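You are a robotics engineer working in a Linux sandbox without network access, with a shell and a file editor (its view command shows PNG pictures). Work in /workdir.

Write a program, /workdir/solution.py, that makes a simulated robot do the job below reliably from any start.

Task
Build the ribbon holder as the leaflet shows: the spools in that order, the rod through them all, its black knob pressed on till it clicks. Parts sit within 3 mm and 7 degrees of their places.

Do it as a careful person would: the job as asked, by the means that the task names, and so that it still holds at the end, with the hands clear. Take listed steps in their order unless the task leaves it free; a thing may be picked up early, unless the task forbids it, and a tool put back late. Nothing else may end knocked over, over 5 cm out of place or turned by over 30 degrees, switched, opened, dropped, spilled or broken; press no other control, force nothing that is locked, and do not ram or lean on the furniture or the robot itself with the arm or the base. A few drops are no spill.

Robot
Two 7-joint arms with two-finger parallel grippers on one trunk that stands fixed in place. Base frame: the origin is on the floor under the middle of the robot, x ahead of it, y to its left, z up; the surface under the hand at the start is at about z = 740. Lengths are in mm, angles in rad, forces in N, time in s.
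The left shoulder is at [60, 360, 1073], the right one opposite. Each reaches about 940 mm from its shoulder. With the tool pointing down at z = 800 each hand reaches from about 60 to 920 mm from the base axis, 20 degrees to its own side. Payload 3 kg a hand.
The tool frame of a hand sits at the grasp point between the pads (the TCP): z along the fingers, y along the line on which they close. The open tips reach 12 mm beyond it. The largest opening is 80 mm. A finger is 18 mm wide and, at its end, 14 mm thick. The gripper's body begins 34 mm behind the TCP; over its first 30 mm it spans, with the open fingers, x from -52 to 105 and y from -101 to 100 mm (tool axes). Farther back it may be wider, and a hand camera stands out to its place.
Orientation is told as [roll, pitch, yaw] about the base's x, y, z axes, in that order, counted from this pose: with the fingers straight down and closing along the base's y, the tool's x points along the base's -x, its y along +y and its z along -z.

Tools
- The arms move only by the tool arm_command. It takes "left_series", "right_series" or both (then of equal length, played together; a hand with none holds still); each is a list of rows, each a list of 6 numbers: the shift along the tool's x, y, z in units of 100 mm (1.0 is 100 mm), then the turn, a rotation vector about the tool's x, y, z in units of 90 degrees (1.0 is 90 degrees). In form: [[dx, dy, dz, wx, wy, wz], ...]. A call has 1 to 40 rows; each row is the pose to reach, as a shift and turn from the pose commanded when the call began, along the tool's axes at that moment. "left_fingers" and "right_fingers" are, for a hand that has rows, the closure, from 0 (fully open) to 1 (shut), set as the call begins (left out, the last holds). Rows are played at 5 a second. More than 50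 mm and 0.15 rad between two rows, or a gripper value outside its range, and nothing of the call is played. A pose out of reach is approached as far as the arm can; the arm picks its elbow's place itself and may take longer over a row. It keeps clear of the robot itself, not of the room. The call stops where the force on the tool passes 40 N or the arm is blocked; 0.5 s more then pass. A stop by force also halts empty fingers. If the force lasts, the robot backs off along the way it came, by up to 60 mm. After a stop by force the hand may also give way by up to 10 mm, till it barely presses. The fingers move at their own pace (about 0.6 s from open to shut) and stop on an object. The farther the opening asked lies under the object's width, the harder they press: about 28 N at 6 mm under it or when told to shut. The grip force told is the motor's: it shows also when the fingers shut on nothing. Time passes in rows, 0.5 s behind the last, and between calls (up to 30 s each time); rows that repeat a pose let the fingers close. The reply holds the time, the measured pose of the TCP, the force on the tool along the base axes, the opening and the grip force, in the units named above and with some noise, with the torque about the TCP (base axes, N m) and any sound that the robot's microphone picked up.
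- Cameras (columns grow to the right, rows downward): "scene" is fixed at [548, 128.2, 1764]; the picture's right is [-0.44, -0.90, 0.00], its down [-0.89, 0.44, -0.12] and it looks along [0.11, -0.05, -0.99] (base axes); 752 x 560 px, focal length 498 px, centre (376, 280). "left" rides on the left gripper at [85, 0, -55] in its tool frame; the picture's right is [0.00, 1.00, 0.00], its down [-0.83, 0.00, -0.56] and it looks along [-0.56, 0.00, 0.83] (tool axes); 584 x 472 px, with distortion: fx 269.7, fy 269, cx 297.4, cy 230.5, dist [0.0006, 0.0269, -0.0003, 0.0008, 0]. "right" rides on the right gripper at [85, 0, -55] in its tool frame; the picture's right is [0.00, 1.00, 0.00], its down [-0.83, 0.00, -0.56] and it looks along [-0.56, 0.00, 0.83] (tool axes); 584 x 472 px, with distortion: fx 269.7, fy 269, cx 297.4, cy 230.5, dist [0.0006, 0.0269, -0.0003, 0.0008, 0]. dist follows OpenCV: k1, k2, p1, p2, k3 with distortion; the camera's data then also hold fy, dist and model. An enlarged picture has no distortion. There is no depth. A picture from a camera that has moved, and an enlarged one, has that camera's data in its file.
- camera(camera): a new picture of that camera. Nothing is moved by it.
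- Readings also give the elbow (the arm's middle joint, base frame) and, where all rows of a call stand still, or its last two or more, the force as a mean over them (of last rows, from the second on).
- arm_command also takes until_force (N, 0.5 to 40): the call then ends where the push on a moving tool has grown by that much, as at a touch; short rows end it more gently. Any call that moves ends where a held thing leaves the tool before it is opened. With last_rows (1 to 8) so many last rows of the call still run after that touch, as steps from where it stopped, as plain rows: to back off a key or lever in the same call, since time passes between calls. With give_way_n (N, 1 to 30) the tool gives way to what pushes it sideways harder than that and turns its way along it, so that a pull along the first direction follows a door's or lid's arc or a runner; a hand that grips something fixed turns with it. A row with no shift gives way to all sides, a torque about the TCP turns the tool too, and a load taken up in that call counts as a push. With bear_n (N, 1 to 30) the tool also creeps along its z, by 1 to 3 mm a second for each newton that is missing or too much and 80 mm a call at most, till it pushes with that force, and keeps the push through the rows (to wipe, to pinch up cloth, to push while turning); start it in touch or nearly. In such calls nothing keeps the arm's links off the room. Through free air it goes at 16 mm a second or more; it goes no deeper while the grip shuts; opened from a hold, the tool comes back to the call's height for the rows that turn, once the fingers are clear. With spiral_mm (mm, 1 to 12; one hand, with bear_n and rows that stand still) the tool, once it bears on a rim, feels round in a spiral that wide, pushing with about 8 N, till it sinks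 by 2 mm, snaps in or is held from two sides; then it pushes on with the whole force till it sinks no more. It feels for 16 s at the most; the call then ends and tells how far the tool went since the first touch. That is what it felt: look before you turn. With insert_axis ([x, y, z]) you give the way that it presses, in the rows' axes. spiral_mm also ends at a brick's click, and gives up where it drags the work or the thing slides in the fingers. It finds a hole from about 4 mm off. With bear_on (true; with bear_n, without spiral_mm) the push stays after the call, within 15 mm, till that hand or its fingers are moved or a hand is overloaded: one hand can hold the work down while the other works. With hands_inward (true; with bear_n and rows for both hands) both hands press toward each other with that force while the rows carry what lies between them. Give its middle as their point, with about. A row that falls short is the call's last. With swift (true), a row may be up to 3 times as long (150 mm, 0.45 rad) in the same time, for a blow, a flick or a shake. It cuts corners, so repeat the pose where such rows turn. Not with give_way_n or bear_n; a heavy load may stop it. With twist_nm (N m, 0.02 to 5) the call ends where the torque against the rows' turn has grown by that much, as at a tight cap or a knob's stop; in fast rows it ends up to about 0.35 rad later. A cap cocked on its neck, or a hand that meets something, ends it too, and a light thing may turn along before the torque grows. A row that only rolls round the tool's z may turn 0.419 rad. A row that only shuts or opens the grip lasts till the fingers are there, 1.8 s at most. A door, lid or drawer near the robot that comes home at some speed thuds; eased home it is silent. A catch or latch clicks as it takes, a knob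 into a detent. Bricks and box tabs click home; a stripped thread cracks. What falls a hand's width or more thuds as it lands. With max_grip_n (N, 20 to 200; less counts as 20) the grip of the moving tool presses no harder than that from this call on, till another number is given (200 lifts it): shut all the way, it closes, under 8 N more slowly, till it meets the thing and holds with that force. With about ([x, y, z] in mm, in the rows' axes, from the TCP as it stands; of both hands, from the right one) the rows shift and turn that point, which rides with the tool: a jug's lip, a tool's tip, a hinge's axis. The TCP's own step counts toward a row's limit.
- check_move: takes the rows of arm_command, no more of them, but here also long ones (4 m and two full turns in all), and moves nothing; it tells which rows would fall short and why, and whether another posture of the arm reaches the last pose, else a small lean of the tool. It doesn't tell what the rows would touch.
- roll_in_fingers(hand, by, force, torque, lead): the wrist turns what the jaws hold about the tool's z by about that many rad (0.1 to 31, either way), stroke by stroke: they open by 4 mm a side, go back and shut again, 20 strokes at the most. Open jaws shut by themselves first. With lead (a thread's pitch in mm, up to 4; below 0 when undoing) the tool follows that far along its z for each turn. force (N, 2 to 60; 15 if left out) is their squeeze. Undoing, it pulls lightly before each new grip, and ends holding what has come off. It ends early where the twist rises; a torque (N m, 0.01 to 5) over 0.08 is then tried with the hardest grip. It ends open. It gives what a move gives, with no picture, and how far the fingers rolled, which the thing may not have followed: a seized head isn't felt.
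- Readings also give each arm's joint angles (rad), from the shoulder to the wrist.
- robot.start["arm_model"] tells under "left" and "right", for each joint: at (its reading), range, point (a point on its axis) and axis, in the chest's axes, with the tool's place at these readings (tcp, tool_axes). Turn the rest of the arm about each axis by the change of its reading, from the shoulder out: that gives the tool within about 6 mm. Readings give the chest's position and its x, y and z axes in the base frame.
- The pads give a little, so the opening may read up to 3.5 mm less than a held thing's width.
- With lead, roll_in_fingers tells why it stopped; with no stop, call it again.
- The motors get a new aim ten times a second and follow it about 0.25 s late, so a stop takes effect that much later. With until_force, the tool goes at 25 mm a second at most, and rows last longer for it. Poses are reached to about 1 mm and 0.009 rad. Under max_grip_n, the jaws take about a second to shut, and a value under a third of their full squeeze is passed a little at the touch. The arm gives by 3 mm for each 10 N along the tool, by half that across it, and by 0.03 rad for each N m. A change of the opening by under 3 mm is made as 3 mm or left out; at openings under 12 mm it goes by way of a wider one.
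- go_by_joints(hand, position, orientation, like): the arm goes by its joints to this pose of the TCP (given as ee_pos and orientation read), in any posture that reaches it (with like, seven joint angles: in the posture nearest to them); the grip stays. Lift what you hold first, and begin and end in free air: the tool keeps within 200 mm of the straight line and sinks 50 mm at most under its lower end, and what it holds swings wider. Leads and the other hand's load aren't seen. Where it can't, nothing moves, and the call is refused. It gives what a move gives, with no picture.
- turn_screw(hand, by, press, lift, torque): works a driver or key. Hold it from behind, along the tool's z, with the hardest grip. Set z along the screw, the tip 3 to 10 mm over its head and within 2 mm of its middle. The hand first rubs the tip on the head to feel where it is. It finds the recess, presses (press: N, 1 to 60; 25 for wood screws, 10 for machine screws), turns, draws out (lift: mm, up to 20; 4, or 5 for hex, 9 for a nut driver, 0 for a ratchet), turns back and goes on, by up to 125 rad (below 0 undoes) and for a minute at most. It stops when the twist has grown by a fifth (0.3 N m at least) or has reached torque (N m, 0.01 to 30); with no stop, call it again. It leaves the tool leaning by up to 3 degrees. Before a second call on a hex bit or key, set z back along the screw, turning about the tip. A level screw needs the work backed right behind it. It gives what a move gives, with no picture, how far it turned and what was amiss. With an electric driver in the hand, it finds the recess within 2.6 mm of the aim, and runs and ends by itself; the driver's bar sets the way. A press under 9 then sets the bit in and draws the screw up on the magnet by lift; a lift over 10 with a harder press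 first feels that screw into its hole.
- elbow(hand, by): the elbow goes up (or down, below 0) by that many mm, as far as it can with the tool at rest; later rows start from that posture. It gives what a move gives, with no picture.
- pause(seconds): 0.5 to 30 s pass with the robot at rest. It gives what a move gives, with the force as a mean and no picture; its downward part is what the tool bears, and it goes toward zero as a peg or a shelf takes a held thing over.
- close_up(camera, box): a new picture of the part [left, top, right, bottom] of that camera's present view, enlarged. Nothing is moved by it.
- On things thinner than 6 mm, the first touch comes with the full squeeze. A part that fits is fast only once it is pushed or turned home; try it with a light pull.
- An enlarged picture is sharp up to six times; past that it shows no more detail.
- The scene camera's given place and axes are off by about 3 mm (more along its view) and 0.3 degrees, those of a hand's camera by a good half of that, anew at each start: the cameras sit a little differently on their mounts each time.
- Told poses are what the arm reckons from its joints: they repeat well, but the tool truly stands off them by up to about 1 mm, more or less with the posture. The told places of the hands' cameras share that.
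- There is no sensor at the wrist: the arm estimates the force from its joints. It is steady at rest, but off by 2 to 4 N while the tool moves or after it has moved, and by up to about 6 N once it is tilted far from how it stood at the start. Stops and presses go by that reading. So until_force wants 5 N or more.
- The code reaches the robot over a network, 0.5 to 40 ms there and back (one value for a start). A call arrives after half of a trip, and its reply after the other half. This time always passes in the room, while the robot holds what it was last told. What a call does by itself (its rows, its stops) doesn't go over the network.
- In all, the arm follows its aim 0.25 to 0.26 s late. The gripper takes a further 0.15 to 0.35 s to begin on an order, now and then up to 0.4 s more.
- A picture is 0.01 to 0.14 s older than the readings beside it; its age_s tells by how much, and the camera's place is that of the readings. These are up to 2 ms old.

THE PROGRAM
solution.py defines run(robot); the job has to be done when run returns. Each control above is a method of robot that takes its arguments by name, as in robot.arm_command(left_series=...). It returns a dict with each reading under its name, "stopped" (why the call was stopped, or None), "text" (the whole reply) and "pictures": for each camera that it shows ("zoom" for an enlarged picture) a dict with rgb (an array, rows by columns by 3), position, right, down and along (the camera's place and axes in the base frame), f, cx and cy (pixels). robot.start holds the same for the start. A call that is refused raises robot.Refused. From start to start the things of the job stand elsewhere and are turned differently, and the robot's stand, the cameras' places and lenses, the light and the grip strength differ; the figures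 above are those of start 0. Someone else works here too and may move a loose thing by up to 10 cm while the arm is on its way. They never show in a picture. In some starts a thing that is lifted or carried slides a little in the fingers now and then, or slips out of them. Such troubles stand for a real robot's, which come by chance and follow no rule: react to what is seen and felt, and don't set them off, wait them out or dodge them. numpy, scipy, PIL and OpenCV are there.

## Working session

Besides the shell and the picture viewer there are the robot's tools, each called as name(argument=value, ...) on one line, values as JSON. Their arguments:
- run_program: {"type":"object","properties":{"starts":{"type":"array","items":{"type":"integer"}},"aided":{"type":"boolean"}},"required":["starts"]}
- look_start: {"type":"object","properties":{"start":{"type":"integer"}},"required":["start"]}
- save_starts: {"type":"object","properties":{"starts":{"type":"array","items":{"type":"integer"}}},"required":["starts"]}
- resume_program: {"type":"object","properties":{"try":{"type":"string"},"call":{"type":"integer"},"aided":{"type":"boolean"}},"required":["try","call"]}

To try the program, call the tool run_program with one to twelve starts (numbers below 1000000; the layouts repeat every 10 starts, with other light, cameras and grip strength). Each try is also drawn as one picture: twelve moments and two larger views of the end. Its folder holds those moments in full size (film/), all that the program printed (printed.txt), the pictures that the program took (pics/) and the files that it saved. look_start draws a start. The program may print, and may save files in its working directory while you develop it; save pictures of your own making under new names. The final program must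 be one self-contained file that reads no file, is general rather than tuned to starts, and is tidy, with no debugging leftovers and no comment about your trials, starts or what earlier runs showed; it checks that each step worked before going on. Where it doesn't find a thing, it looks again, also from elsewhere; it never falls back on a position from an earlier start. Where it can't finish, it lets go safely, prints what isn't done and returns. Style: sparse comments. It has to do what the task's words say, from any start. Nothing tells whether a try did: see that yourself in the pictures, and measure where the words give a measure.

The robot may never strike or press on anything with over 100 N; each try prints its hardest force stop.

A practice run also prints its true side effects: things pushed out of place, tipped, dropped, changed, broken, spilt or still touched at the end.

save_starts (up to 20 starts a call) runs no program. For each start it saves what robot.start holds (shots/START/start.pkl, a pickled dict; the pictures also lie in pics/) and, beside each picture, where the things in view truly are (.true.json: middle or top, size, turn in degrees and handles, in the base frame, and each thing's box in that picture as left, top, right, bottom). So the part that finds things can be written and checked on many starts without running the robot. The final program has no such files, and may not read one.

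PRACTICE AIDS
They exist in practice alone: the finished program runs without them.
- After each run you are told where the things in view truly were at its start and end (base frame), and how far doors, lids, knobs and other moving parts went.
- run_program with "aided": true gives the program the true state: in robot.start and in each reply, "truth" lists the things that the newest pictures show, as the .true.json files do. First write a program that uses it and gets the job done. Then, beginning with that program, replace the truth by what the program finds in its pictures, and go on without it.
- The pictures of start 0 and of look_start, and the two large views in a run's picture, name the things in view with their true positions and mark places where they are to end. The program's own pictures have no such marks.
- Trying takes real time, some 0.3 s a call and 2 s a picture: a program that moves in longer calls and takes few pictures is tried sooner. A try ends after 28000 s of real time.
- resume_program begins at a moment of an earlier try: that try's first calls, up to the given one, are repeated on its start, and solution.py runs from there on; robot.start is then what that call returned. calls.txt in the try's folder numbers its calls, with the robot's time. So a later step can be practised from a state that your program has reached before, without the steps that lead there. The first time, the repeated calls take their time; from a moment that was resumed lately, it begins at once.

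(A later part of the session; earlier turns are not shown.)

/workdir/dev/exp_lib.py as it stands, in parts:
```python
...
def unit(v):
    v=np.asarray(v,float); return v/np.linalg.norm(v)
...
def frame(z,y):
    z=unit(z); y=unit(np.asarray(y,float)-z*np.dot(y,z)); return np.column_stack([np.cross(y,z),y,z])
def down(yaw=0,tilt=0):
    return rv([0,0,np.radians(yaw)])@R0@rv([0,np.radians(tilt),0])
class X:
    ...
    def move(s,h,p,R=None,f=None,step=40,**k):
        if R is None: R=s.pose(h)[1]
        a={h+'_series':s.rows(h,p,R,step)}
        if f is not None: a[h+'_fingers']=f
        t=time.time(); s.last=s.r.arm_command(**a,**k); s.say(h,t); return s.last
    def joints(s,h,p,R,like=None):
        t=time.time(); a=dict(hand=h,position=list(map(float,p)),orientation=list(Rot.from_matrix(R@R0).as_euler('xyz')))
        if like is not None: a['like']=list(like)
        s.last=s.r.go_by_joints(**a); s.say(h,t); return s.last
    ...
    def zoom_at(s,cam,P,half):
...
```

run_program(starts=[0])

```text
start 0: the program ran to its end; ended at 15 s after 21 calls; force stops 0; side effects: none; picture: runs/003_start0/film.png
truly, at the start (base frame, mm): ribbon holder base middle [733.0, 63.0, 751.0], turned 51.0 degrees; satin ribbon spool middle [795.0, 248.0, 771.0], turned 38.0 degrees; satin ribbon spool middle [705.0, 331.0, 771.0], turned 38.0 degrees; satin ribbon spool middle [795.0, 358.0, 771.0], turned 38.0 degrees; satin ribbon spool middle [705.0, 275.0, 771.0], turned 38.0 degrees; satin ribbon spool middle [795.0, 303.0, 771.0], turned 38.0 degrees; end panel middle [600.0, 256.0, 746.0], turned 88.0 degrees; end panel middle [727.0, -127.0, 754.0], turned 3.0 degrees; spool rod middle [751.0, -270.0, 764.0], turned -90.0 degrees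; top rail middle [723.0, -200.0, 754.0], turned 0.0 degrees; rod knob middle [897.0, 101.0, 750.0], turned -15.0 degrees; holder parts board middle [750.0, -195.0, 752.0], turned -90.0 degrees; reel board middle [750.0, 303.0, 747.0], turned -90.0 degrees; yellow t-shirt middle [772.0, -473.0, 762.0], its own corners (two of the hem, then the upper outer ends) [[721.0, -480.0, 745.0], [740.0, -471.0, 742.0], [810.0, -530.0, 741.0], [688.0, -395.0, 741.0]], the middle of its top edge [820.0, -429.0, 742.0], 22% lying open
truly, at the end (base frame, mm): ribbon holder base middle [733.0, 63.0, 751.0], turned 51.0 degrees; satin ribbon spool middle [795.0, 248.0, 771.0], turned 38.0 degrees; satin ribbon spool middle [705.0, 331.0, 771.0], turned 38.0 degrees; satin ribbon spool middle [795.0, 358.0, 771.0], turned 38.0 degrees; satin ribbon spool middle [705.0, 275.0, 771.0], turned 38.0 degrees; satin ribbon spool middle [795.0, 303.0, 771.0], turned 38.0 degrees; end panel middle [600.0, 256.0, 746.0], turned 88.0 degrees; end panel middle [727.0, -127.0, 754.0], turned 3.0 degrees; spool rod middle [751.0, -270.0, 764.0], turned -90.0 degrees; top rail middle [723.0, -200.0, 754.0], turned 0.0 degrees; rod knob middle [897.0, 101.0, 750.0], turned -15.0 degrees; reel board middle [750.0, 303.0, 747.0], turned -90.0 degrees; holder parts board middle [750.0, -195.0, 752.0], turned -90.0 degrees
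orce: [-1.7, 0.1, 0.3]
right_wrist_torque: [0.26, 0.11, -0.01]
right_gripper_width: 79.9
right_finger_force: 0.1
right_joint angles: [0.958, 0.353, -0.377, 1.901, -2.239, 0.803, -2.143]
right_elbow: [189.0, -229.0, 1343.0]
chest position: [-0.0, -0.0, 1073.0]
chest axes: [[1.0, 0.0, 0.0001], [0.0, 1.0, 0.0], [-0.0001, 0.0, 1.0]]
pics 2.2653019428253174
right t 8.4 [700.3, 0.2, 1099.7] [0.836, -1.571, -0.833] F [-1.7, 1.5, 0.3] w 79.9 [1.225, 0.415, -0.686, 1.885, -2.206, 0.716, -3.63] None [] 2.3s
time_s: 8.4
left_ee_pos: [556.5, 408.1, 1007.6]
left_orientation: [0.0, 0.0, 0.0]
left_wrist_force: [1.3, 0.3, 0.0]
left_wrist_torque: [0.07, -0.11, -0.11]
left_gripper_width: 79.9
left_finger_force: 0.1
left_joint angles: [-0.087, -0.066, -0.009, 2.323, 0.0, 0.887, -0.096]
left_elbow: [120.8, 365.9, 1394.1]
right_ee_pos: [700.3, 0.2, 1099.7]
right_orientation: [0.836, -1.571, -0.833]
right_wrist_force: [-1.7, 1.5, 0.3]
right_wrist_torque: [0.23, 0.07, -0.28]
right_gripper_width: 79.9
right_finger_force: 0.1
right_joint angles: [1.225, 0.415, -0.686, 1.885, -2.206, 0.716, -3.63]
right_elbow: [172.0, -203.1, 1336.0]
chest position: [0.1, -0.0, 1073.0]
chest axes: [[1.0, 0.0, 0.0], [0.0, 1.0, 0.0], [0.0, 0.0, 1.0]]
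pics 1.8888020515441895
right t 13.3 [699.9, 0.0, 1100.1] [-0.417, 1.571, 2.725] F [-1.1, 0.9, 0.2] w 79.9 [0.691, 0.328, -0.08, 1.913, -2.279, 0.86, -0.616] None [] 3.1s
time_s: 13.3
left_ee_pos: [556.4, 408.0, 1007.7]
left_orientation: [0.0, 0.0, 0.0]
left_wrist_force: [0.1, 0.7, 0.3]
left_wrist_torque: [-0.1, -0.21, 0.09]
left_gripper_width: 79.9
left_finger_force: 0.1
left_joint angles: [-0.087, -0.066, -0.009, 2.323, 0.0, 0.887, -0.096]
left_elbow: [120.8, 365.9, 1394.1]
right_ee_pos: [699.9, 0.0, 1100.1]
right_orientation: [-0.417, 1.571, 2.725]
right_wrist_force: [-1.1, 0.9, 0.2]
right_wrist_torque: [0.22, 0.0, -0.08]
right_gripper_width: 79.9
right_finger_force: 0.1
right_joint angles: [0.691, 0.328, -0.08, 1.913, -2.279, 0.86, -0.616]
right_elbow: [203.0, -251.0, 1345.9]
chest position: [-0.0, -0.0, 1073.0]
chest axes: [[1.0, 0.0, 0.0001], [0.0, 1.0, 0.0], [-0.0001, 0.0, 1.0]]
pics 1.8917818069458008
right t 15.1 [700.0, 0.1, 1100.0] [0.026, 1.571, -3.114] F [-1.1, 1.0, 0.1] w 0.0 [0.691, 0.328, -0.08, 1.913, -2.279, 0.86, -0.618] None [] 1.0s
```

```bash
cd /workdir; ls runs/003_start0/pics | grep png; sed -n 18,30p runs/003_start0/printed.txt; cat runs/003_start0/calls.txt | cut -c1-200 | head -8; cat > dev/mont.py <<'E'
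import sys
from PIL import Image, ImageDraw
out=sys.argv[1]; cols=int(sys.argv[2]); sc=float(sys.argv[3]); fs=sys.argv[4:]
ims=[Image.open(f).convert('RGB') for f in fs]
ims=[i.resize((int(i.width*sc),int(i.height*sc)),Image.LANCZOS) for i in ims]
w=max(i.width for i in ims); h=max(i.height for i in ims)
W=Image.new('RGB',(w*cols,h*((len(ims)+cols-1)//cols)))
for k,i in enumerate(ims):
    ImageDraw.Draw(i).text((3,3),'/'.join(fs[k].split('/')[-3::2]) ,fill=(255,0,255))
    W.paste(i,((k%cols)*w,(k//cols)*h))
W.save(out)
E
python3 dev/mont.py /tmp/a.png 2 1 $(ls runs/003_start0/pics/*zoom.png | sed -n '1p;2p;3p;7p')
```

```text
000_left.png
000_right.png
000_scene.png
005_scene.png
006_zoom.png
007_scene.png
008_zoom.png
010_scene.png
011_zoom.png
012_scene.png
013_zoom.png
015_scene.png
016_zoom.png
017_scene.png
018_zoom.png
020_scene.png
021_zoom.png
022_right.png
right_elbow: [185.9, -306.9, 1370.1]
right joints allow a turn about the tool's z of: [1.571, -4.189]
chest position: [0.1, -0.1, 1073.0]
chest axes: [[1.0, 0.0, 0.0], [0.0, 1.0, 0.0001], [0.0, -0.0001, 1.0]]
right hand would fall short: row 1 (row 1: the arm is stretched; short by 200.0 mm and 0.0 rad; no clear posture reaches the last pose from here) ['stopped', 'text', 'right hand would fall short', 'pictures']
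right t 5.4 [699.8, 0.3, 1100.2] [1.569, -0.005, -1.573] F [-1.7, 0.1, 0.3] w 79.9 [0.958, 0.353, -0.377, 1.901, -2.239, 0.803, -2.143] None [] 3.1s
time_s: 5.4
left_ee_pos: [556.4, 408.1, 1007.7]
left_orientation: [0.0, 0.0, 0.0]
left_wrist_force: [-0.9, -0.1, 0.3]
left_wrist_torque: [-0.08, -0.08, -0.03]
left_gripper_width: 79.9
left_finger_force: 0.0
1 1.2 s arm_command
2 1.2 s check_move
3 5.4 s go_by_joints
4 5.5 s camera
5 5.5 s close_up
6 5.5 s camera
7 5.6 s close_up
8 8.4 s go_by_joints
```

View /tmp/a.png

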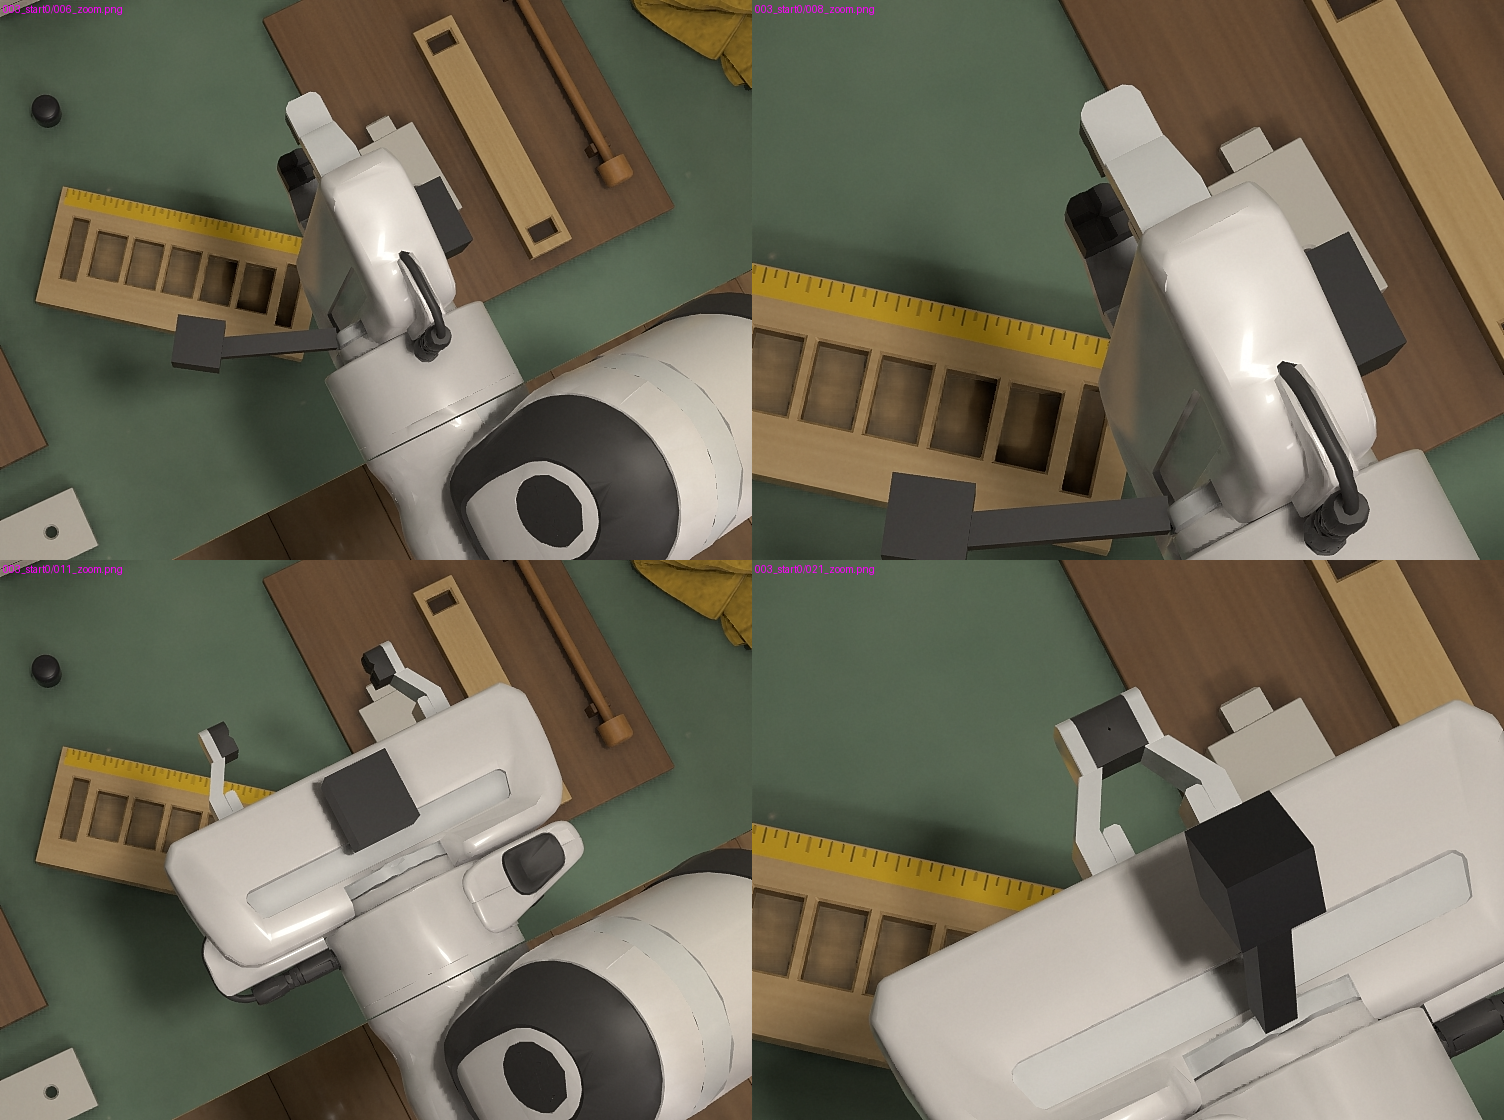

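```bash
cd /workdir; cat > dev/rect.py <<'E'
import json, numpy as np, cv2
def load(p):
    c=json.load(open(p+'.json')); c['rgb']=cv2.imread(p+'.png'); 
    for k in ('position','right','down','along'): c[k]=np.array(c[k])
    return c
def proj(c,P):
    d=P-c['position']; z=d@c['along']; x=d@c['right']/z; y=d@c['down']/z
    if c.get('dist'):
        k1,k2,p1,p2,k3=c['dist']; r=x*x+y*y; g=1+k1*r+k2*r*r+k3*r**3
        x,y=x*g+2*p1*x*y+p2*(r+2*x*x), y*g+p1*(r+2*y*y)+2*p2*x*y
    return np.stack([c['cx']+c['f']*x,c['cy']+c.get('fy',c['f'])*y],-1)
def rect(c,o,a,b,ra,rb,s=4,grid=10):
    A,B=np.meshgrid(np.arange(ra[0],ra[1],1/s),np.arange(rb[0],rb[1],1/s))
    P=np.asarray(o,float)+A[...,None]*np.asarray(a,float)+B[...,None]*np.asarray(b,float)
    uv=(proj(c,P)-.5).astype(np.float32)
    im=cv2.remap(c['rgb'],uv[...,0],uv[...,1],cv2.INTER_CUBIC)
    if grid:
        ov=im.copy()
        for x in range(int(np.ceil(ra[0]/grid))*grid,int(ra[1]),grid):
            u=int((x-ra[0])*s); cv2.line(ov,(u,0),(u,9999),(255,255,0),1)
            if x%(2*grid)==0: cv2.putText(im,str(x),(u+1,10),0,.35,(255,0,255));cv2.putText(ov,str(x),(u+1,10),0,.35,(255,0,255))
        for y in range(int(np.ceil(rb[0]/grid))*grid,int(rb[1]),grid):
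            u=int((y-rb[0])*s); cv2.line(ov,(0,u),(9999,u),(255,255,0),1)
            if y%(2*grid)==0: cv2.putText(im,str(y),(0,u-1),0,.35,(255,0,255));cv2.putText(ov,str(y),(0,u-1),0,.35,(255,0,255))
        im=cv2.addWeighted(im,.75,ov,.25,0)
    return im
E
cat dev/exp_lib.py > solution.py; cat >> solution.py <<'E'
def run(robot):
    x=X(robot)
    # hand straight under the scene camera
    x.joints('right',[610,128,1050],frame([1,0,0],[0,0,1]))
    x.zoom_at('scene',[550,128,1050],150)
    x.zoom_at('scene',[500,128,1050],260)
    x.joints('right',[580,128,1050],frame([1,0,0],[0,1,0]))
    x.zoom_at('scene',[530,128,1050],150)
    x.move('right',[560,128,1050],f=.75)
    x.zoom_at('scene',[548,128,1050],60)
    x.joints('right',[560,-200,1050],down(0))
    # parts
    def look(P,yaw,tilt,dist,half):
        R=down(yaw,tilt); al=R@unit([-.56,0,.83]); p=np.array(P)-al*dist-R@[85,0,-55]
        x.move('right',p,R,f=0); x.zoom_at('right',P,half)
    look([727,-127,760],0,-34,190,60)
    look([723,-200,760],0,-34,200,70)
    look([640,-200,760],0,-34,180,40)
    look([660,-270,764],0,0,160,40)
    look([830,-270,764],0,0,160,40)
    look([897,101,750],0,30,160,30)
    look([733,63,762],0,-34,200,120)
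    look([733,63,762],0,0,160,60)
    x.move('right',[560,-200,1050],down(0))
    R=down(-90,0); P=[705,331,771]; al=R@unit([-.56,0,.83]); p=np.array(P)-al*190-R@[85,0,-55]
    x.move('left',p,R); x.zoom_at('left',P,50)
E
```

```text
(no output)
```

run_program(starts=[0])

```text
start 0: the program crashed; ended at 24 s after 30 calls; force stops 0; side effects: none; picture: runs/004_start0/film.png
truly, at the start (base frame, mm): ribbon holder base middle [733.0, 63.0, 751.0], turned 51.0 degrees; satin ribbon spool middle [795.0, 248.0, 771.0], turned 38.0 degrees; satin ribbon spool middle [705.0, 331.0, 771.0], turned 38.0 degrees; satin ribbon spool middle [795.0, 358.0, 771.0], turned 38.0 degrees; satin ribbon spool middle [705.0, 275.0, 771.0], turned 38.0 degrees; satin ribbon spool middle [795.0, 303.0, 771.0], turned 38.0 degrees; end panel middle [600.0, 256.0, 746.0], turned 88.0 degrees; end panel middle [727.0, -127.0, 754.0], turned 3.0 degrees; spool rod middle [751.0, -270.0, 764.0], turned -90.0 degrees; top rail middle [723.0, -200.0, 754.0], turned 0.0 degrees; rod knob middle [897.0, 101.0, 750.0], turned -15.0 degrees; holder parts board middle [750.0, -195.0, 752.0], turned -90.0 degrees; reel board middle [750.0, 303.0, 747.0], turned -90.0 degrees; yellow t-shirt middle [772.0, -473.0, 762.0], its own corners (two of the hem, then the upper outer ends) [[721.0, -480.0, 745.0], [740.0, -471.0, 742.0], [810.0, -530.0, 741.0], [688.0, -395.0, 741.0]], the middle of its top edge [820.0, -429.0, 742.0], 22% lying open
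truly, at the end (base frame, mm): ribbon holder base middle [733.0, 63.0, 751.0], turned 51.0 degrees; satin ribbon spool middle [795.0, 248.0, 771.0], turned 38.0 degrees; satin ribbon spool middle [705.0, 331.0, 771.0], turned 38.0 degrees; satin ribbon spool middle [795.0, 358.0, 771.0], turned 38.0 degrees; satin ribbon spool middle [705.0, 275.0, 771.0], turned 38.0 degrees; satin ribbon spool middle [795.0, 303.0, 771.0], turned 38.0 degrees; end panel middle [600.0, 256.0, 746.0], turned 88.0 degrees; end panel middle [727.0, -127.0, 754.0], turned 3.0 degrees; spool rod middle [751.0, -270.0, 764.0], turned -90.0 degrees; top rail middle [723.0, -200.0, 754.0], turned 0.0 degrees; rod knob middle [897.0, 101.0, 750.0], turned -15.0 degrees; holder parts board middle [750.0, -195.0, 752.0], turned -90.0 degrees; yellow t-shirt middle [772.0, -473.0, 762.0], its own corners (two of the hem, then the upper outer ends) [[721.0, -480.0, 745.0], [740.0, -471.0, 742.0], [810.0, -530.0, 741.0], [688.0, -395.0, 741.0]], the middle of its top edge [820.0, -429.0, 742.0], 22% lying open; leaflet middle [1078.0, 31.0, 873.0], turned -93.0 degrees; reel board middle [750.0, 303.0, 747.0], turned -90.0 degrees; folded yellow t-shirt middle [1078.0, -522.0, 771.0], turned -89.0 degrees
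 79.9 [1.271, 0.503, -0.431, 1.845, -1.955, 0.963, -2.215] None [] 3.3s
right t 10.7 [580.1, 128.2, 1050.1] [-2.963, -1.571, 2.965] F [-2.4, 1.3, 1.1] w 79.9 [-1.096, -1.592, 1.58, 2.046, -0.138, -0.003, 1.731] None [] 4.8s
right t 12.0 [559.9, 127.8, 1050.3] [-2.346, -1.571, 2.344] F [-0.6, 1.7, 0.4] w 19.7 [-1.037, -1.588, 1.583, 2.093, -0.136, 0.016, 1.728] None [] 1.4s
right t 15.2 [560.2, -199.8, 1049.4] [0.0, -0.002, 0.002] F [-0.2, 1.5, 1.0] w 19.7 [-0.808, -0.098, 1.1, 2.18, 0.103, 1.009, 0.232] None [] 3.8s
right t 17.1 [651.1, -126.7, 834.4] [0.002, -0.593, -0.005] F [-1.1, 1.2, 0.6] w 79.9 [-0.093, 0.607, 0.428, 2.016, -1.7, 0.349, 1.796] None [] 2.3s
right t 18.2 [639.1, -199.5, 836.2] [0.002, -0.593, 0.003] F [-0.8, 1.6, 0.8] w 79.9 [-0.194, 0.536, 0.375, 2.103, -1.871, 0.236, 1.881] None [] 1.2s
right t 19.3 [574.2, -200.9, 829.3] [-0.003, -0.595, -0.002] F [-0.4, 0.2, 0.3] w 79.9 [-0.353, 0.461, 0.564, 2.29, -2.058, 0.335, 2.08] None [] 1.3s
right t 21.1 [655.9, -270.0, 841.1] [-0.002, 0.005, 0.005] F [-0.3, 0.3, -0.5] w 79.9 [-0.604, 0.688, 0.785, 1.976, -0.698, 0.777, 0.592] None [] 2.2s
right t 22.8 [825.5, -271.2, 842.0] [0.005, 0.001, -0.005] F [-1.9, -0.1, 1.3] w 79.9 [-0.271, 1.126, 0.67, 1.075, -0.658, 1.14, 0.377] None [] 2.1s
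right t 24.3 [839.4, -218.4, 838.9] [0.0, 0.07, -0.002] F [-0.1, -0.3, 0.0] w 79.9 [0.031, 1.381, 0.552, 0.469, -0.536, 1.426, 0.274] None [] 1.6s
Traceback (most recent call last):
  File "solution.py", line 61, in run
    look([897,101,750],0,30,160,30)
    ~~~~^^^^^^^^^^^^^^^^^^^^^^^^^^^
  File "solution.py", line 55, in look
    x.move('right',p,R,f=0); x.zoom_at('right',P,half)
                             ~~~~~~~~~^^^^^^^^^^^^^^^^
  File "solution.py", line 40, in zoom_at
    return s.r.close_up(camera=cam,box=box)
           ~~~~~~~~~~~~^^^^^^^^^^^^^^^^^^^^
Refused: 692 is not a number from 0 to 584
```

```bash
cd /workdir; ls runs/004_start0/pics | grep zoom.png | tr '\n' ' '; cat > /tmp/r.py <<'E'
import sys; sys.path.insert(0,'dev')
from rect import *
import glob
z=sorted(glob.glob('runs/004_start0/pics/*zoom.png')); z=[load(f[:-4]) for f in z]
# tool z=+X, y=+Z, x = y cross z = +Y
a=rect(z[0],[610,128,1050],[0,1,0],[1,0,0],(-80,120),(-130,25),4)
b=rect(z[2],[580,128,1050],[0,1,0],[1,0,0],(-110,110),(-130,25),4)
c=rect(z[1],[610,128,1050],[0,1,0],[1,0,0],(-200,200),(-320,30),2,20)
d=rect(z[3],[560,128,1050],[0,1,0],[1,0,0],(-44,44),(-50,20),10,5)
cv2.imwrite('/tmp/a.png',np.vstack([np.hstack([a,b]),np.hstack([c,d])]))
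E
python3 /tmp/r.py; python3 dev/mont.py /tmp/b.png 3 1 $(ls runs/004_start0/pics/*zoom.png | sed -n '5,9p') runs/003_start0/pics/022_right.png
```

```text
003_zoom.png 005_zoom.png 009_zoom.png 012_zoom.png 017_zoom.png 020_zoom.png 023_zoom.png 026_zoom.png 030_zoom.png 
```

View /tmp/a.png

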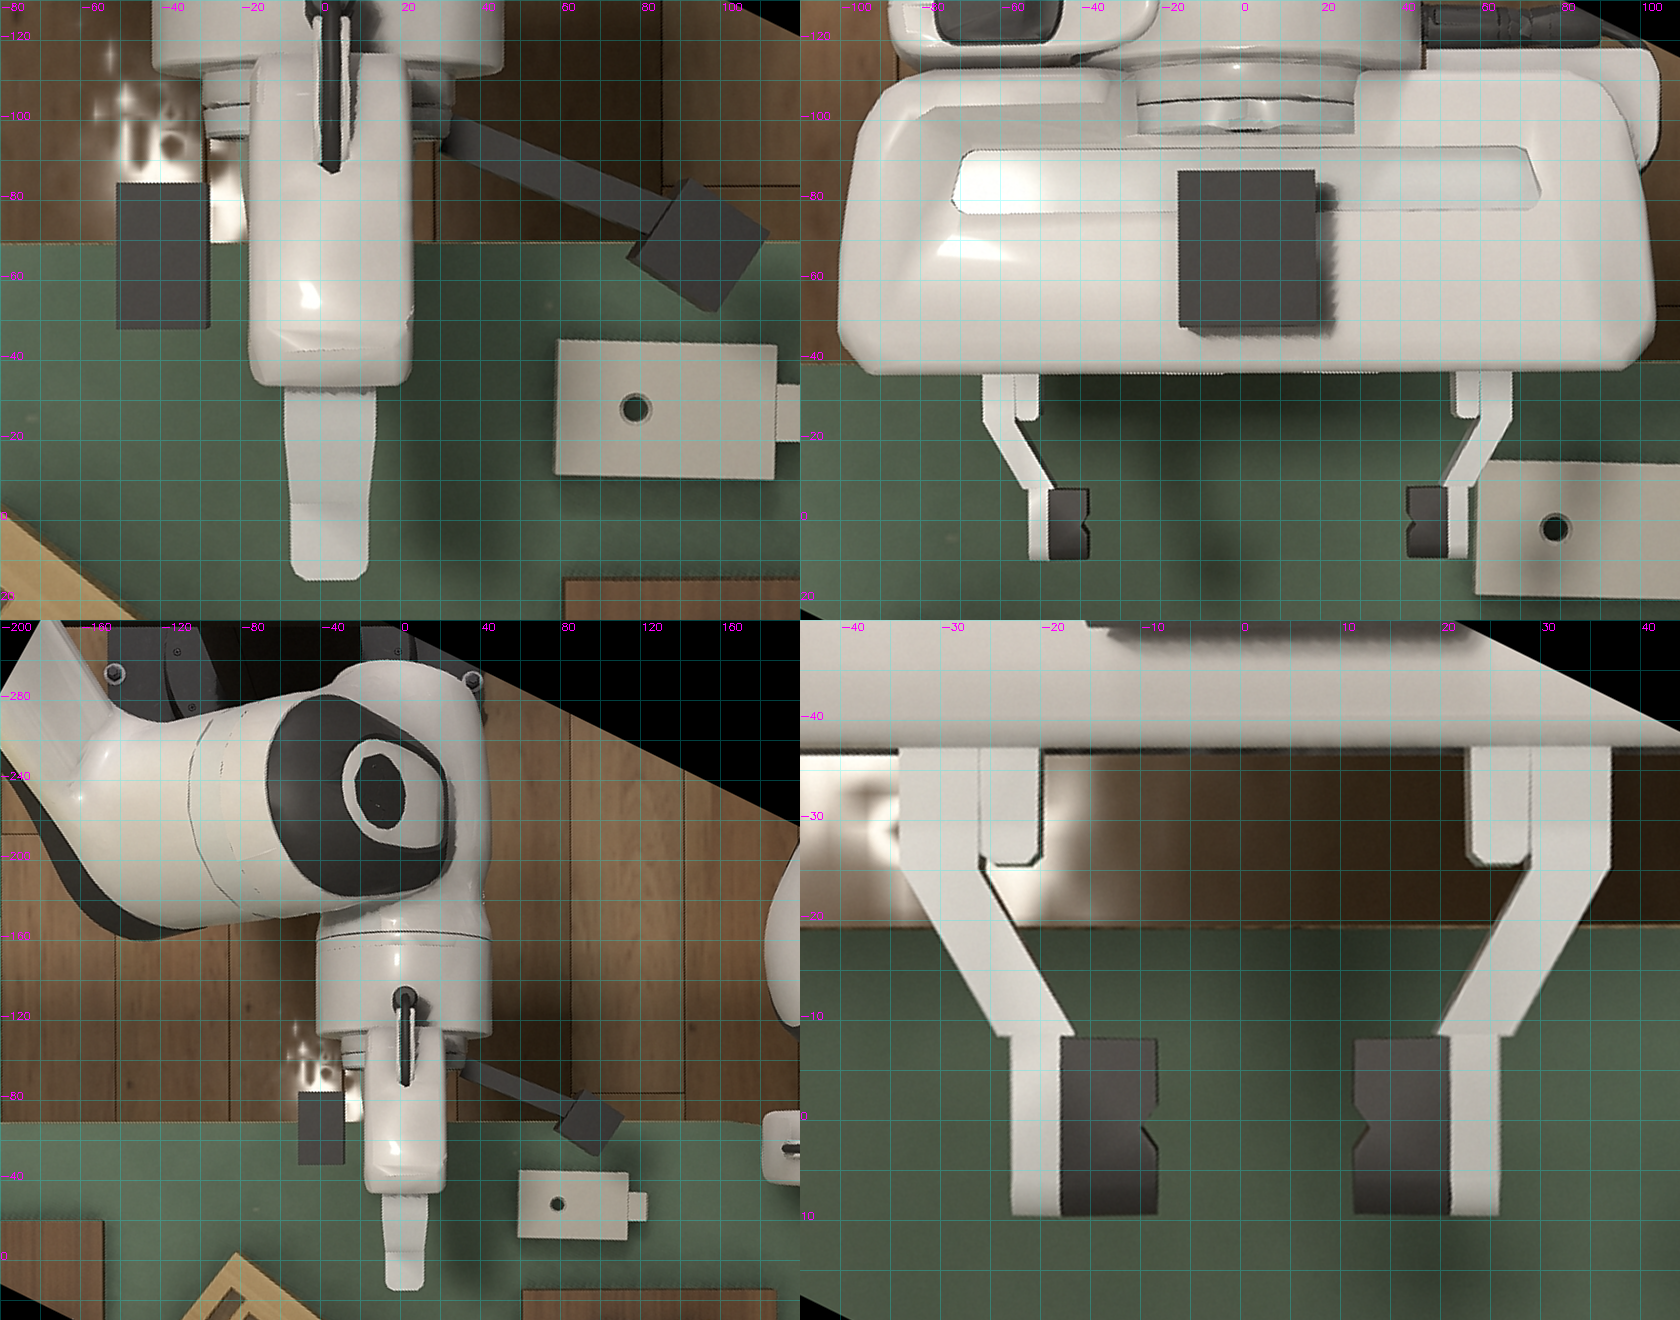

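View /tmp/b.png

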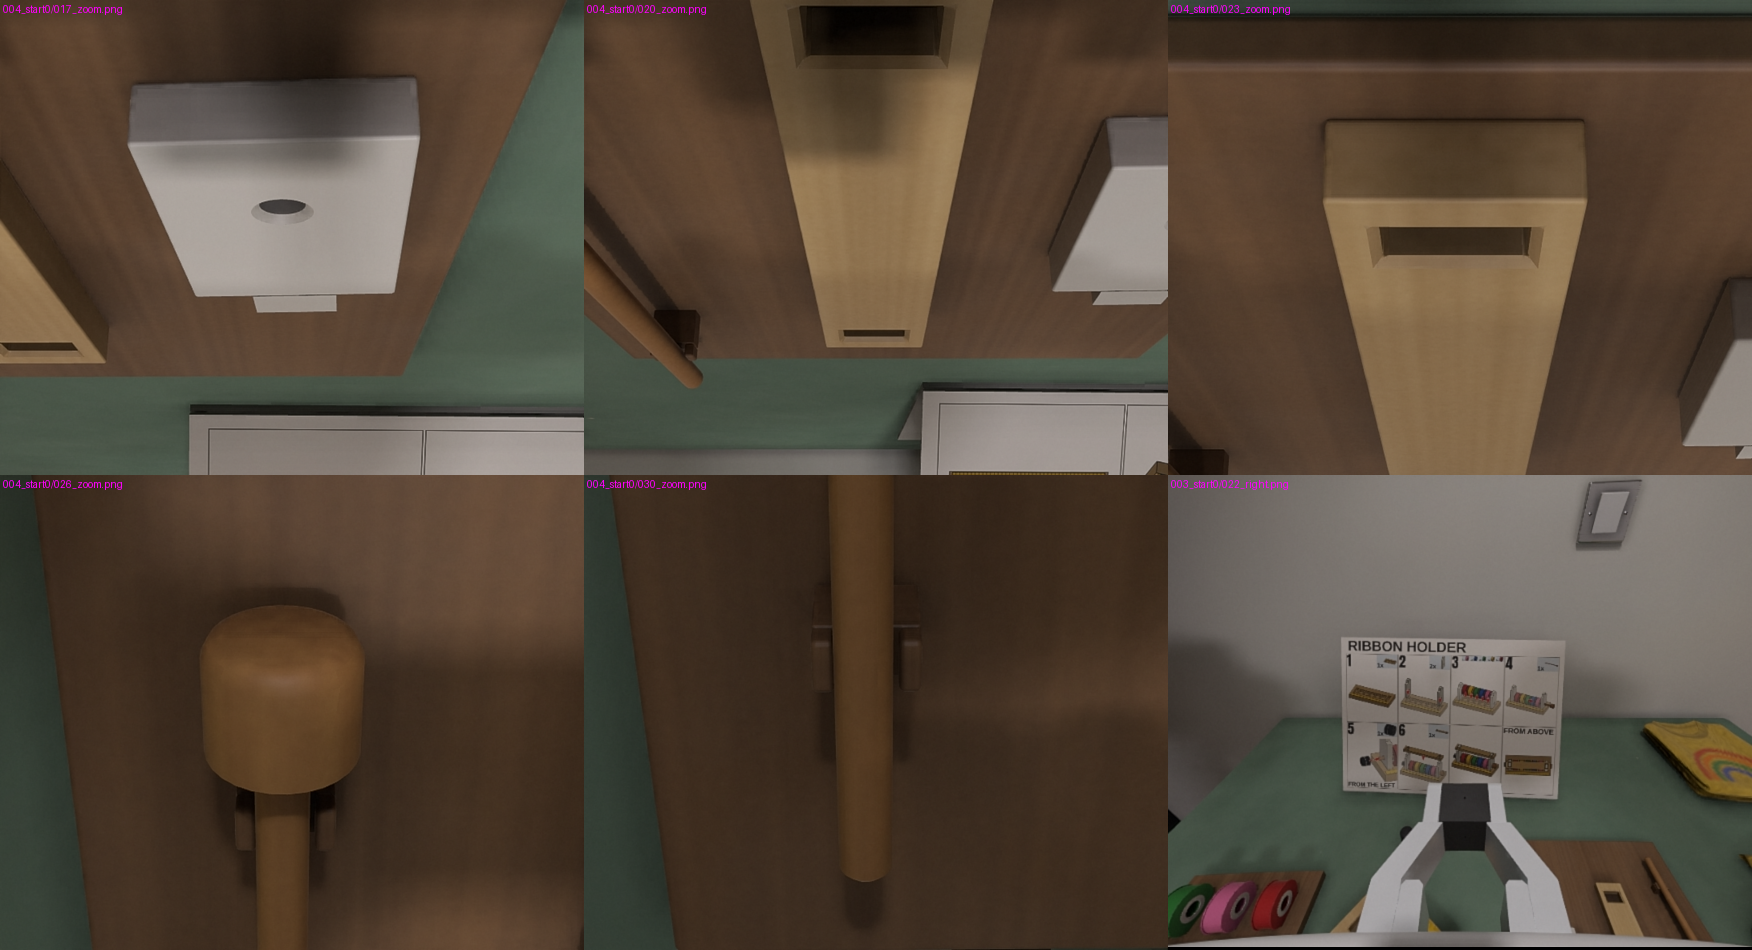

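```bash
cd /workdir
cat dev/exp_lib.py > solution.py; cat >> solution.py <<'E'
def run(robot):
    x=X(robot)
    def look(h,P,yaw,tilt,dist,half):
        R=down(yaw,tilt); al=R@unit([-.56,0,.83]); p=np.array(P)-al*dist-R@[85,0,-55]
        x.move(h,p,R,f=0)
        try: x.zoom_at(h,P,half)
        except robot.Refused as e: print(e)
    x.move('right',[400,-450,1050])
    x.zoom_at('scene',[897,101,750],25)
    look('left',[705,331,771],-90,0,200,45)
    look('left',[705,275,771],-90,-25,220,45)
    look('left',[705,275,771],0,20,200,45)
    x.move('left',[650,250,950],down(0))
    look('left',[733,63,762],-39,0,200,120)
    x.zoom_at('left',[733,63,762],35)
    x.zoom_at('left',[733+75*.629,63+75*.777,762],35)
    look('left',[733+60*.629,63+60*.777,762],-39,20,170,45)
    look('left',[733+70*.629,63+70*.777,762],51-180,0,190,45)
    x.move('left',[650,250,950],down(0))
    look('left',[897,101,750],-17,-25,190,22)
    x.move('left',[700,200,950],down(-17,-20))
    x.zoom_at('left',[897,101,750],22)
    x.move('left',[550,400,1000],down(70,-40))
    robot.camera(camera='left')
    x.move('right',[500,-450,1000],down(-70,-40))
    robot.camera(camera='right')
E
```

```text
(no output)
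```

run_program(starts=[0])

```text
start 0: the program ran to its end; ended at 35 s after 37 calls; force stops 0; side effects: none; picture: runs/005_start0/film.png
truly, at the start (base frame, mm): ribbon holder base middle [733.0, 63.0, 751.0], turned 51.0 degrees; satin ribbon spool middle [795.0, 248.0, 771.0], turned 38.0 degrees; satin ribbon spool middle [705.0, 331.0, 771.0], turned 38.0 degrees; satin ribbon spool middle [795.0, 358.0, 771.0], turned 38.0 degrees; satin ribbon spool middle [705.0, 275.0, 771.0], turned 38.0 degrees; satin ribbon spool middle [795.0, 303.0, 771.0], turned 38.0 degrees; end panel middle [600.0, 256.0, 746.0], turned 88.0 degrees; end panel middle [727.0, -127.0, 754.0], turned 3.0 degrees; spool rod middle [751.0, -270.0, 764.0], turned -90.0 degrees; top rail middle [723.0, -200.0, 754.0], turned 0.0 degrees; rod knob middle [897.0, 101.0, 750.0], turned -15.0 degrees; holder parts board middle [750.0, -195.0, 752.0], turned -90.0 degrees; reel board middle [750.0, 303.0, 747.0], turned -90.0 degrees; yellow t-shirt middle [772.0, -473.0, 762.0], its own corners (two of the hem, then the upper outer ends) [[721.0, -480.0, 745.0], [740.0, -471.0, 742.0], [810.0, -530.0, 741.0], [688.0, -395.0, 741.0]], the middle of its top edge [820.0, -429.0, 742.0], 22% lying open
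truly, at the end (base frame, mm): ribbon holder base middle [733.0, 63.0, 751.0], turned 51.0 degrees; satin ribbon spool middle [795.0, 248.0, 771.0], turned 38.0 degrees; satin ribbon spool middle [705.0, 331.0, 771.0], turned 38.0 degrees; satin ribbon spool middle [795.0, 358.0, 771.0], turned 38.0 degrees; satin ribbon spool middle [705.0, 275.0, 771.0], turned 38.0 degrees; satin ribbon spool middle [795.0, 303.0, 771.0], turned 38.0 degrees; end panel middle [600.0, 256.0, 746.0], turned 88.0 degrees; end panel middle [727.0, -127.0, 754.0], turned 3.0 degrees; spool rod middle [751.0, -270.0, 764.0], turned -90.0 degrees; top rail middle [723.0, -200.0, 754.0], turned 0.0 degrees; rod knob middle [897.0, 101.0, 750.0], turned -15.0 degrees; reel board middle [750.0, 303.0, 747.0], turned -90.0 degrees; yellow t-shirt middle [772.0, -473.0, 762.0], its own corners (two of the hem, then the upper outer ends) [[721.0, -480.0, 745.0], [740.0, -471.0, 742.0], [810.0, -530.0, 741.0], [688.0, -395.0, 741.0]], the middle of its top edge [820.0, -429.0, 742.0], 22% lying open; holder parts board middle [750.0, -195.0, 752.0], turned -90.0 degrees
right t 2.2 [399.5, -450.0, 1050.1] [0.003, -0.002, 0.0] F [-0.2, 1.4, 0.4] w 79.9 [-0.035, -0.611, -0.216, 2.698, -0.14, 1.047, -0.143] None [] 2.0s
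left t 5.4 [704.6, 357.8, 881.2] [-0.005, -0.002, -1.569] F [-0.1, 1.5, 0.5] w 79.9 [-0.14, 0.532, 0.154, 1.838, -0.108, 0.785, -1.497] None [] 2.0s
left t 7.0 [704.6, 363.6, 870.5] [0.007, -0.436, -1.578] F [0.7, 1.8, -1.2] w 79.9 [-0.438, 0.611, 0.386, 1.812, 0.297, 0.824, -1.899] None [] 1.1s
left t 10.4 [717.8, 274.5, 884.5] [0.0, 0.351, 0.004] F [0.9, 2.0, -0.2] w 79.9 [0.164, 0.782, -0.065, 1.342, 0.086, 1.37, 0.082] None [] 2.7s
left t 12.4 [651.4, 249.9, 950.3] [-0.002, -0.002, -0.003] F [-0.3, -0.3, -0.3] w 79.9 [0.255, 0.3, -0.073, 2.0, 0.033, 0.843, 0.159] None [] 1.7s
left t 14.8 [712.0, 80.9, 872.6] [0.0, 0.002, -0.679] F [-0.2, 0.7, -0.6] w 79.9 [0.333, 0.723, 0.087, 1.525, -0.075, 0.899, -0.234] None [] 1.5s
left t 17.5 [765.0, 92.8, 852.2] [0.0, 0.258, -0.679] F [0.8, -0.7, -0.1] w 79.9 [0.379, 1.297, 0.016, 0.497, -0.089, 1.595, -0.286] None [] 1.6s
left t 20.7 [790.8, 133.5, 865.7] [-0.002, 0.0, -2.253] F [1.3, -1.0, -0.6] w 79.9 [0.131, 0.958, 0.269, 1.15, -0.253, 1.066, -1.843] None [] 2.7s
left t 24.9 [649.6, 250.1, 948.8] [0.002, -0.005, -0.002] F [-0.6, -0.3, -1.3] w 79.9 [0.267, 0.295, -0.086, 2.011, 0.03, 0.833, 0.162] None [] 3.0s
left t 26.8 [837.0, 119.6, 834.5] [-0.006, -0.428, -0.29] F [-1.3, 0.9, 0.6] w 79.9 [0.295, 0.972, 0.007, 1.333, -0.009, 0.407, 0.012] None [] 1.9s
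left t 29.2 [700.0, 199.1, 948.7] [0.005, -0.356, -0.298] F [-1.2, 1.2, -0.8] w 79.9 [0.248, 0.353, 0.0, 2.053, 0.037, 0.382, -0.082] None [] 1.7s
left t 32.3 [550.9, 401.0, 999.7] [0.002, -0.696, 1.218] F [-0.4, -1.2, -0.3] w 79.9 [0.661, -0.115, -0.572, 2.449, -1.03, 0.894, 2.028] None [] 2.6s
right t 35.2 [500.0, -450.3, 1000.3] [0.007, -0.699, -1.227] F [-1.0, 1.3, 0.3] w 79.9 [-0.759, -0.34, 0.691, 2.662, -0.81, 0.59, 1.812] None [] 2.0s
```

```bash
cd /workdir; ls runs/005_start0/pics | grep png | tr '\n' ' '; python3 dev/mont.py /tmp/b.png 4 .8 $(ls runs/005_start0/pics/*zoom.png | sed -n '2,11p') $(ls runs/005_start0/pics/*left.png | tail -1) $(ls runs/005_start0/pics/*right.png | tail -1)
```

```text
000_left.png 000_right.png 000_scene.png 002_scene.png 003_zoom.png 005_left.png 006_zoom.png 008_left.png 009_zoom.png 012_left.png 013_zoom.png 016_left.png 017_zoom.png 018_left.png 019_zoom.png 020_left.png 021_zoom.png 024_left.png 025_zoom.png 027_left.png 028_zoom.png 032_left.png 033_zoom.png 035_left.png 036_zoom.png 039_left.png 041_right.png 
```

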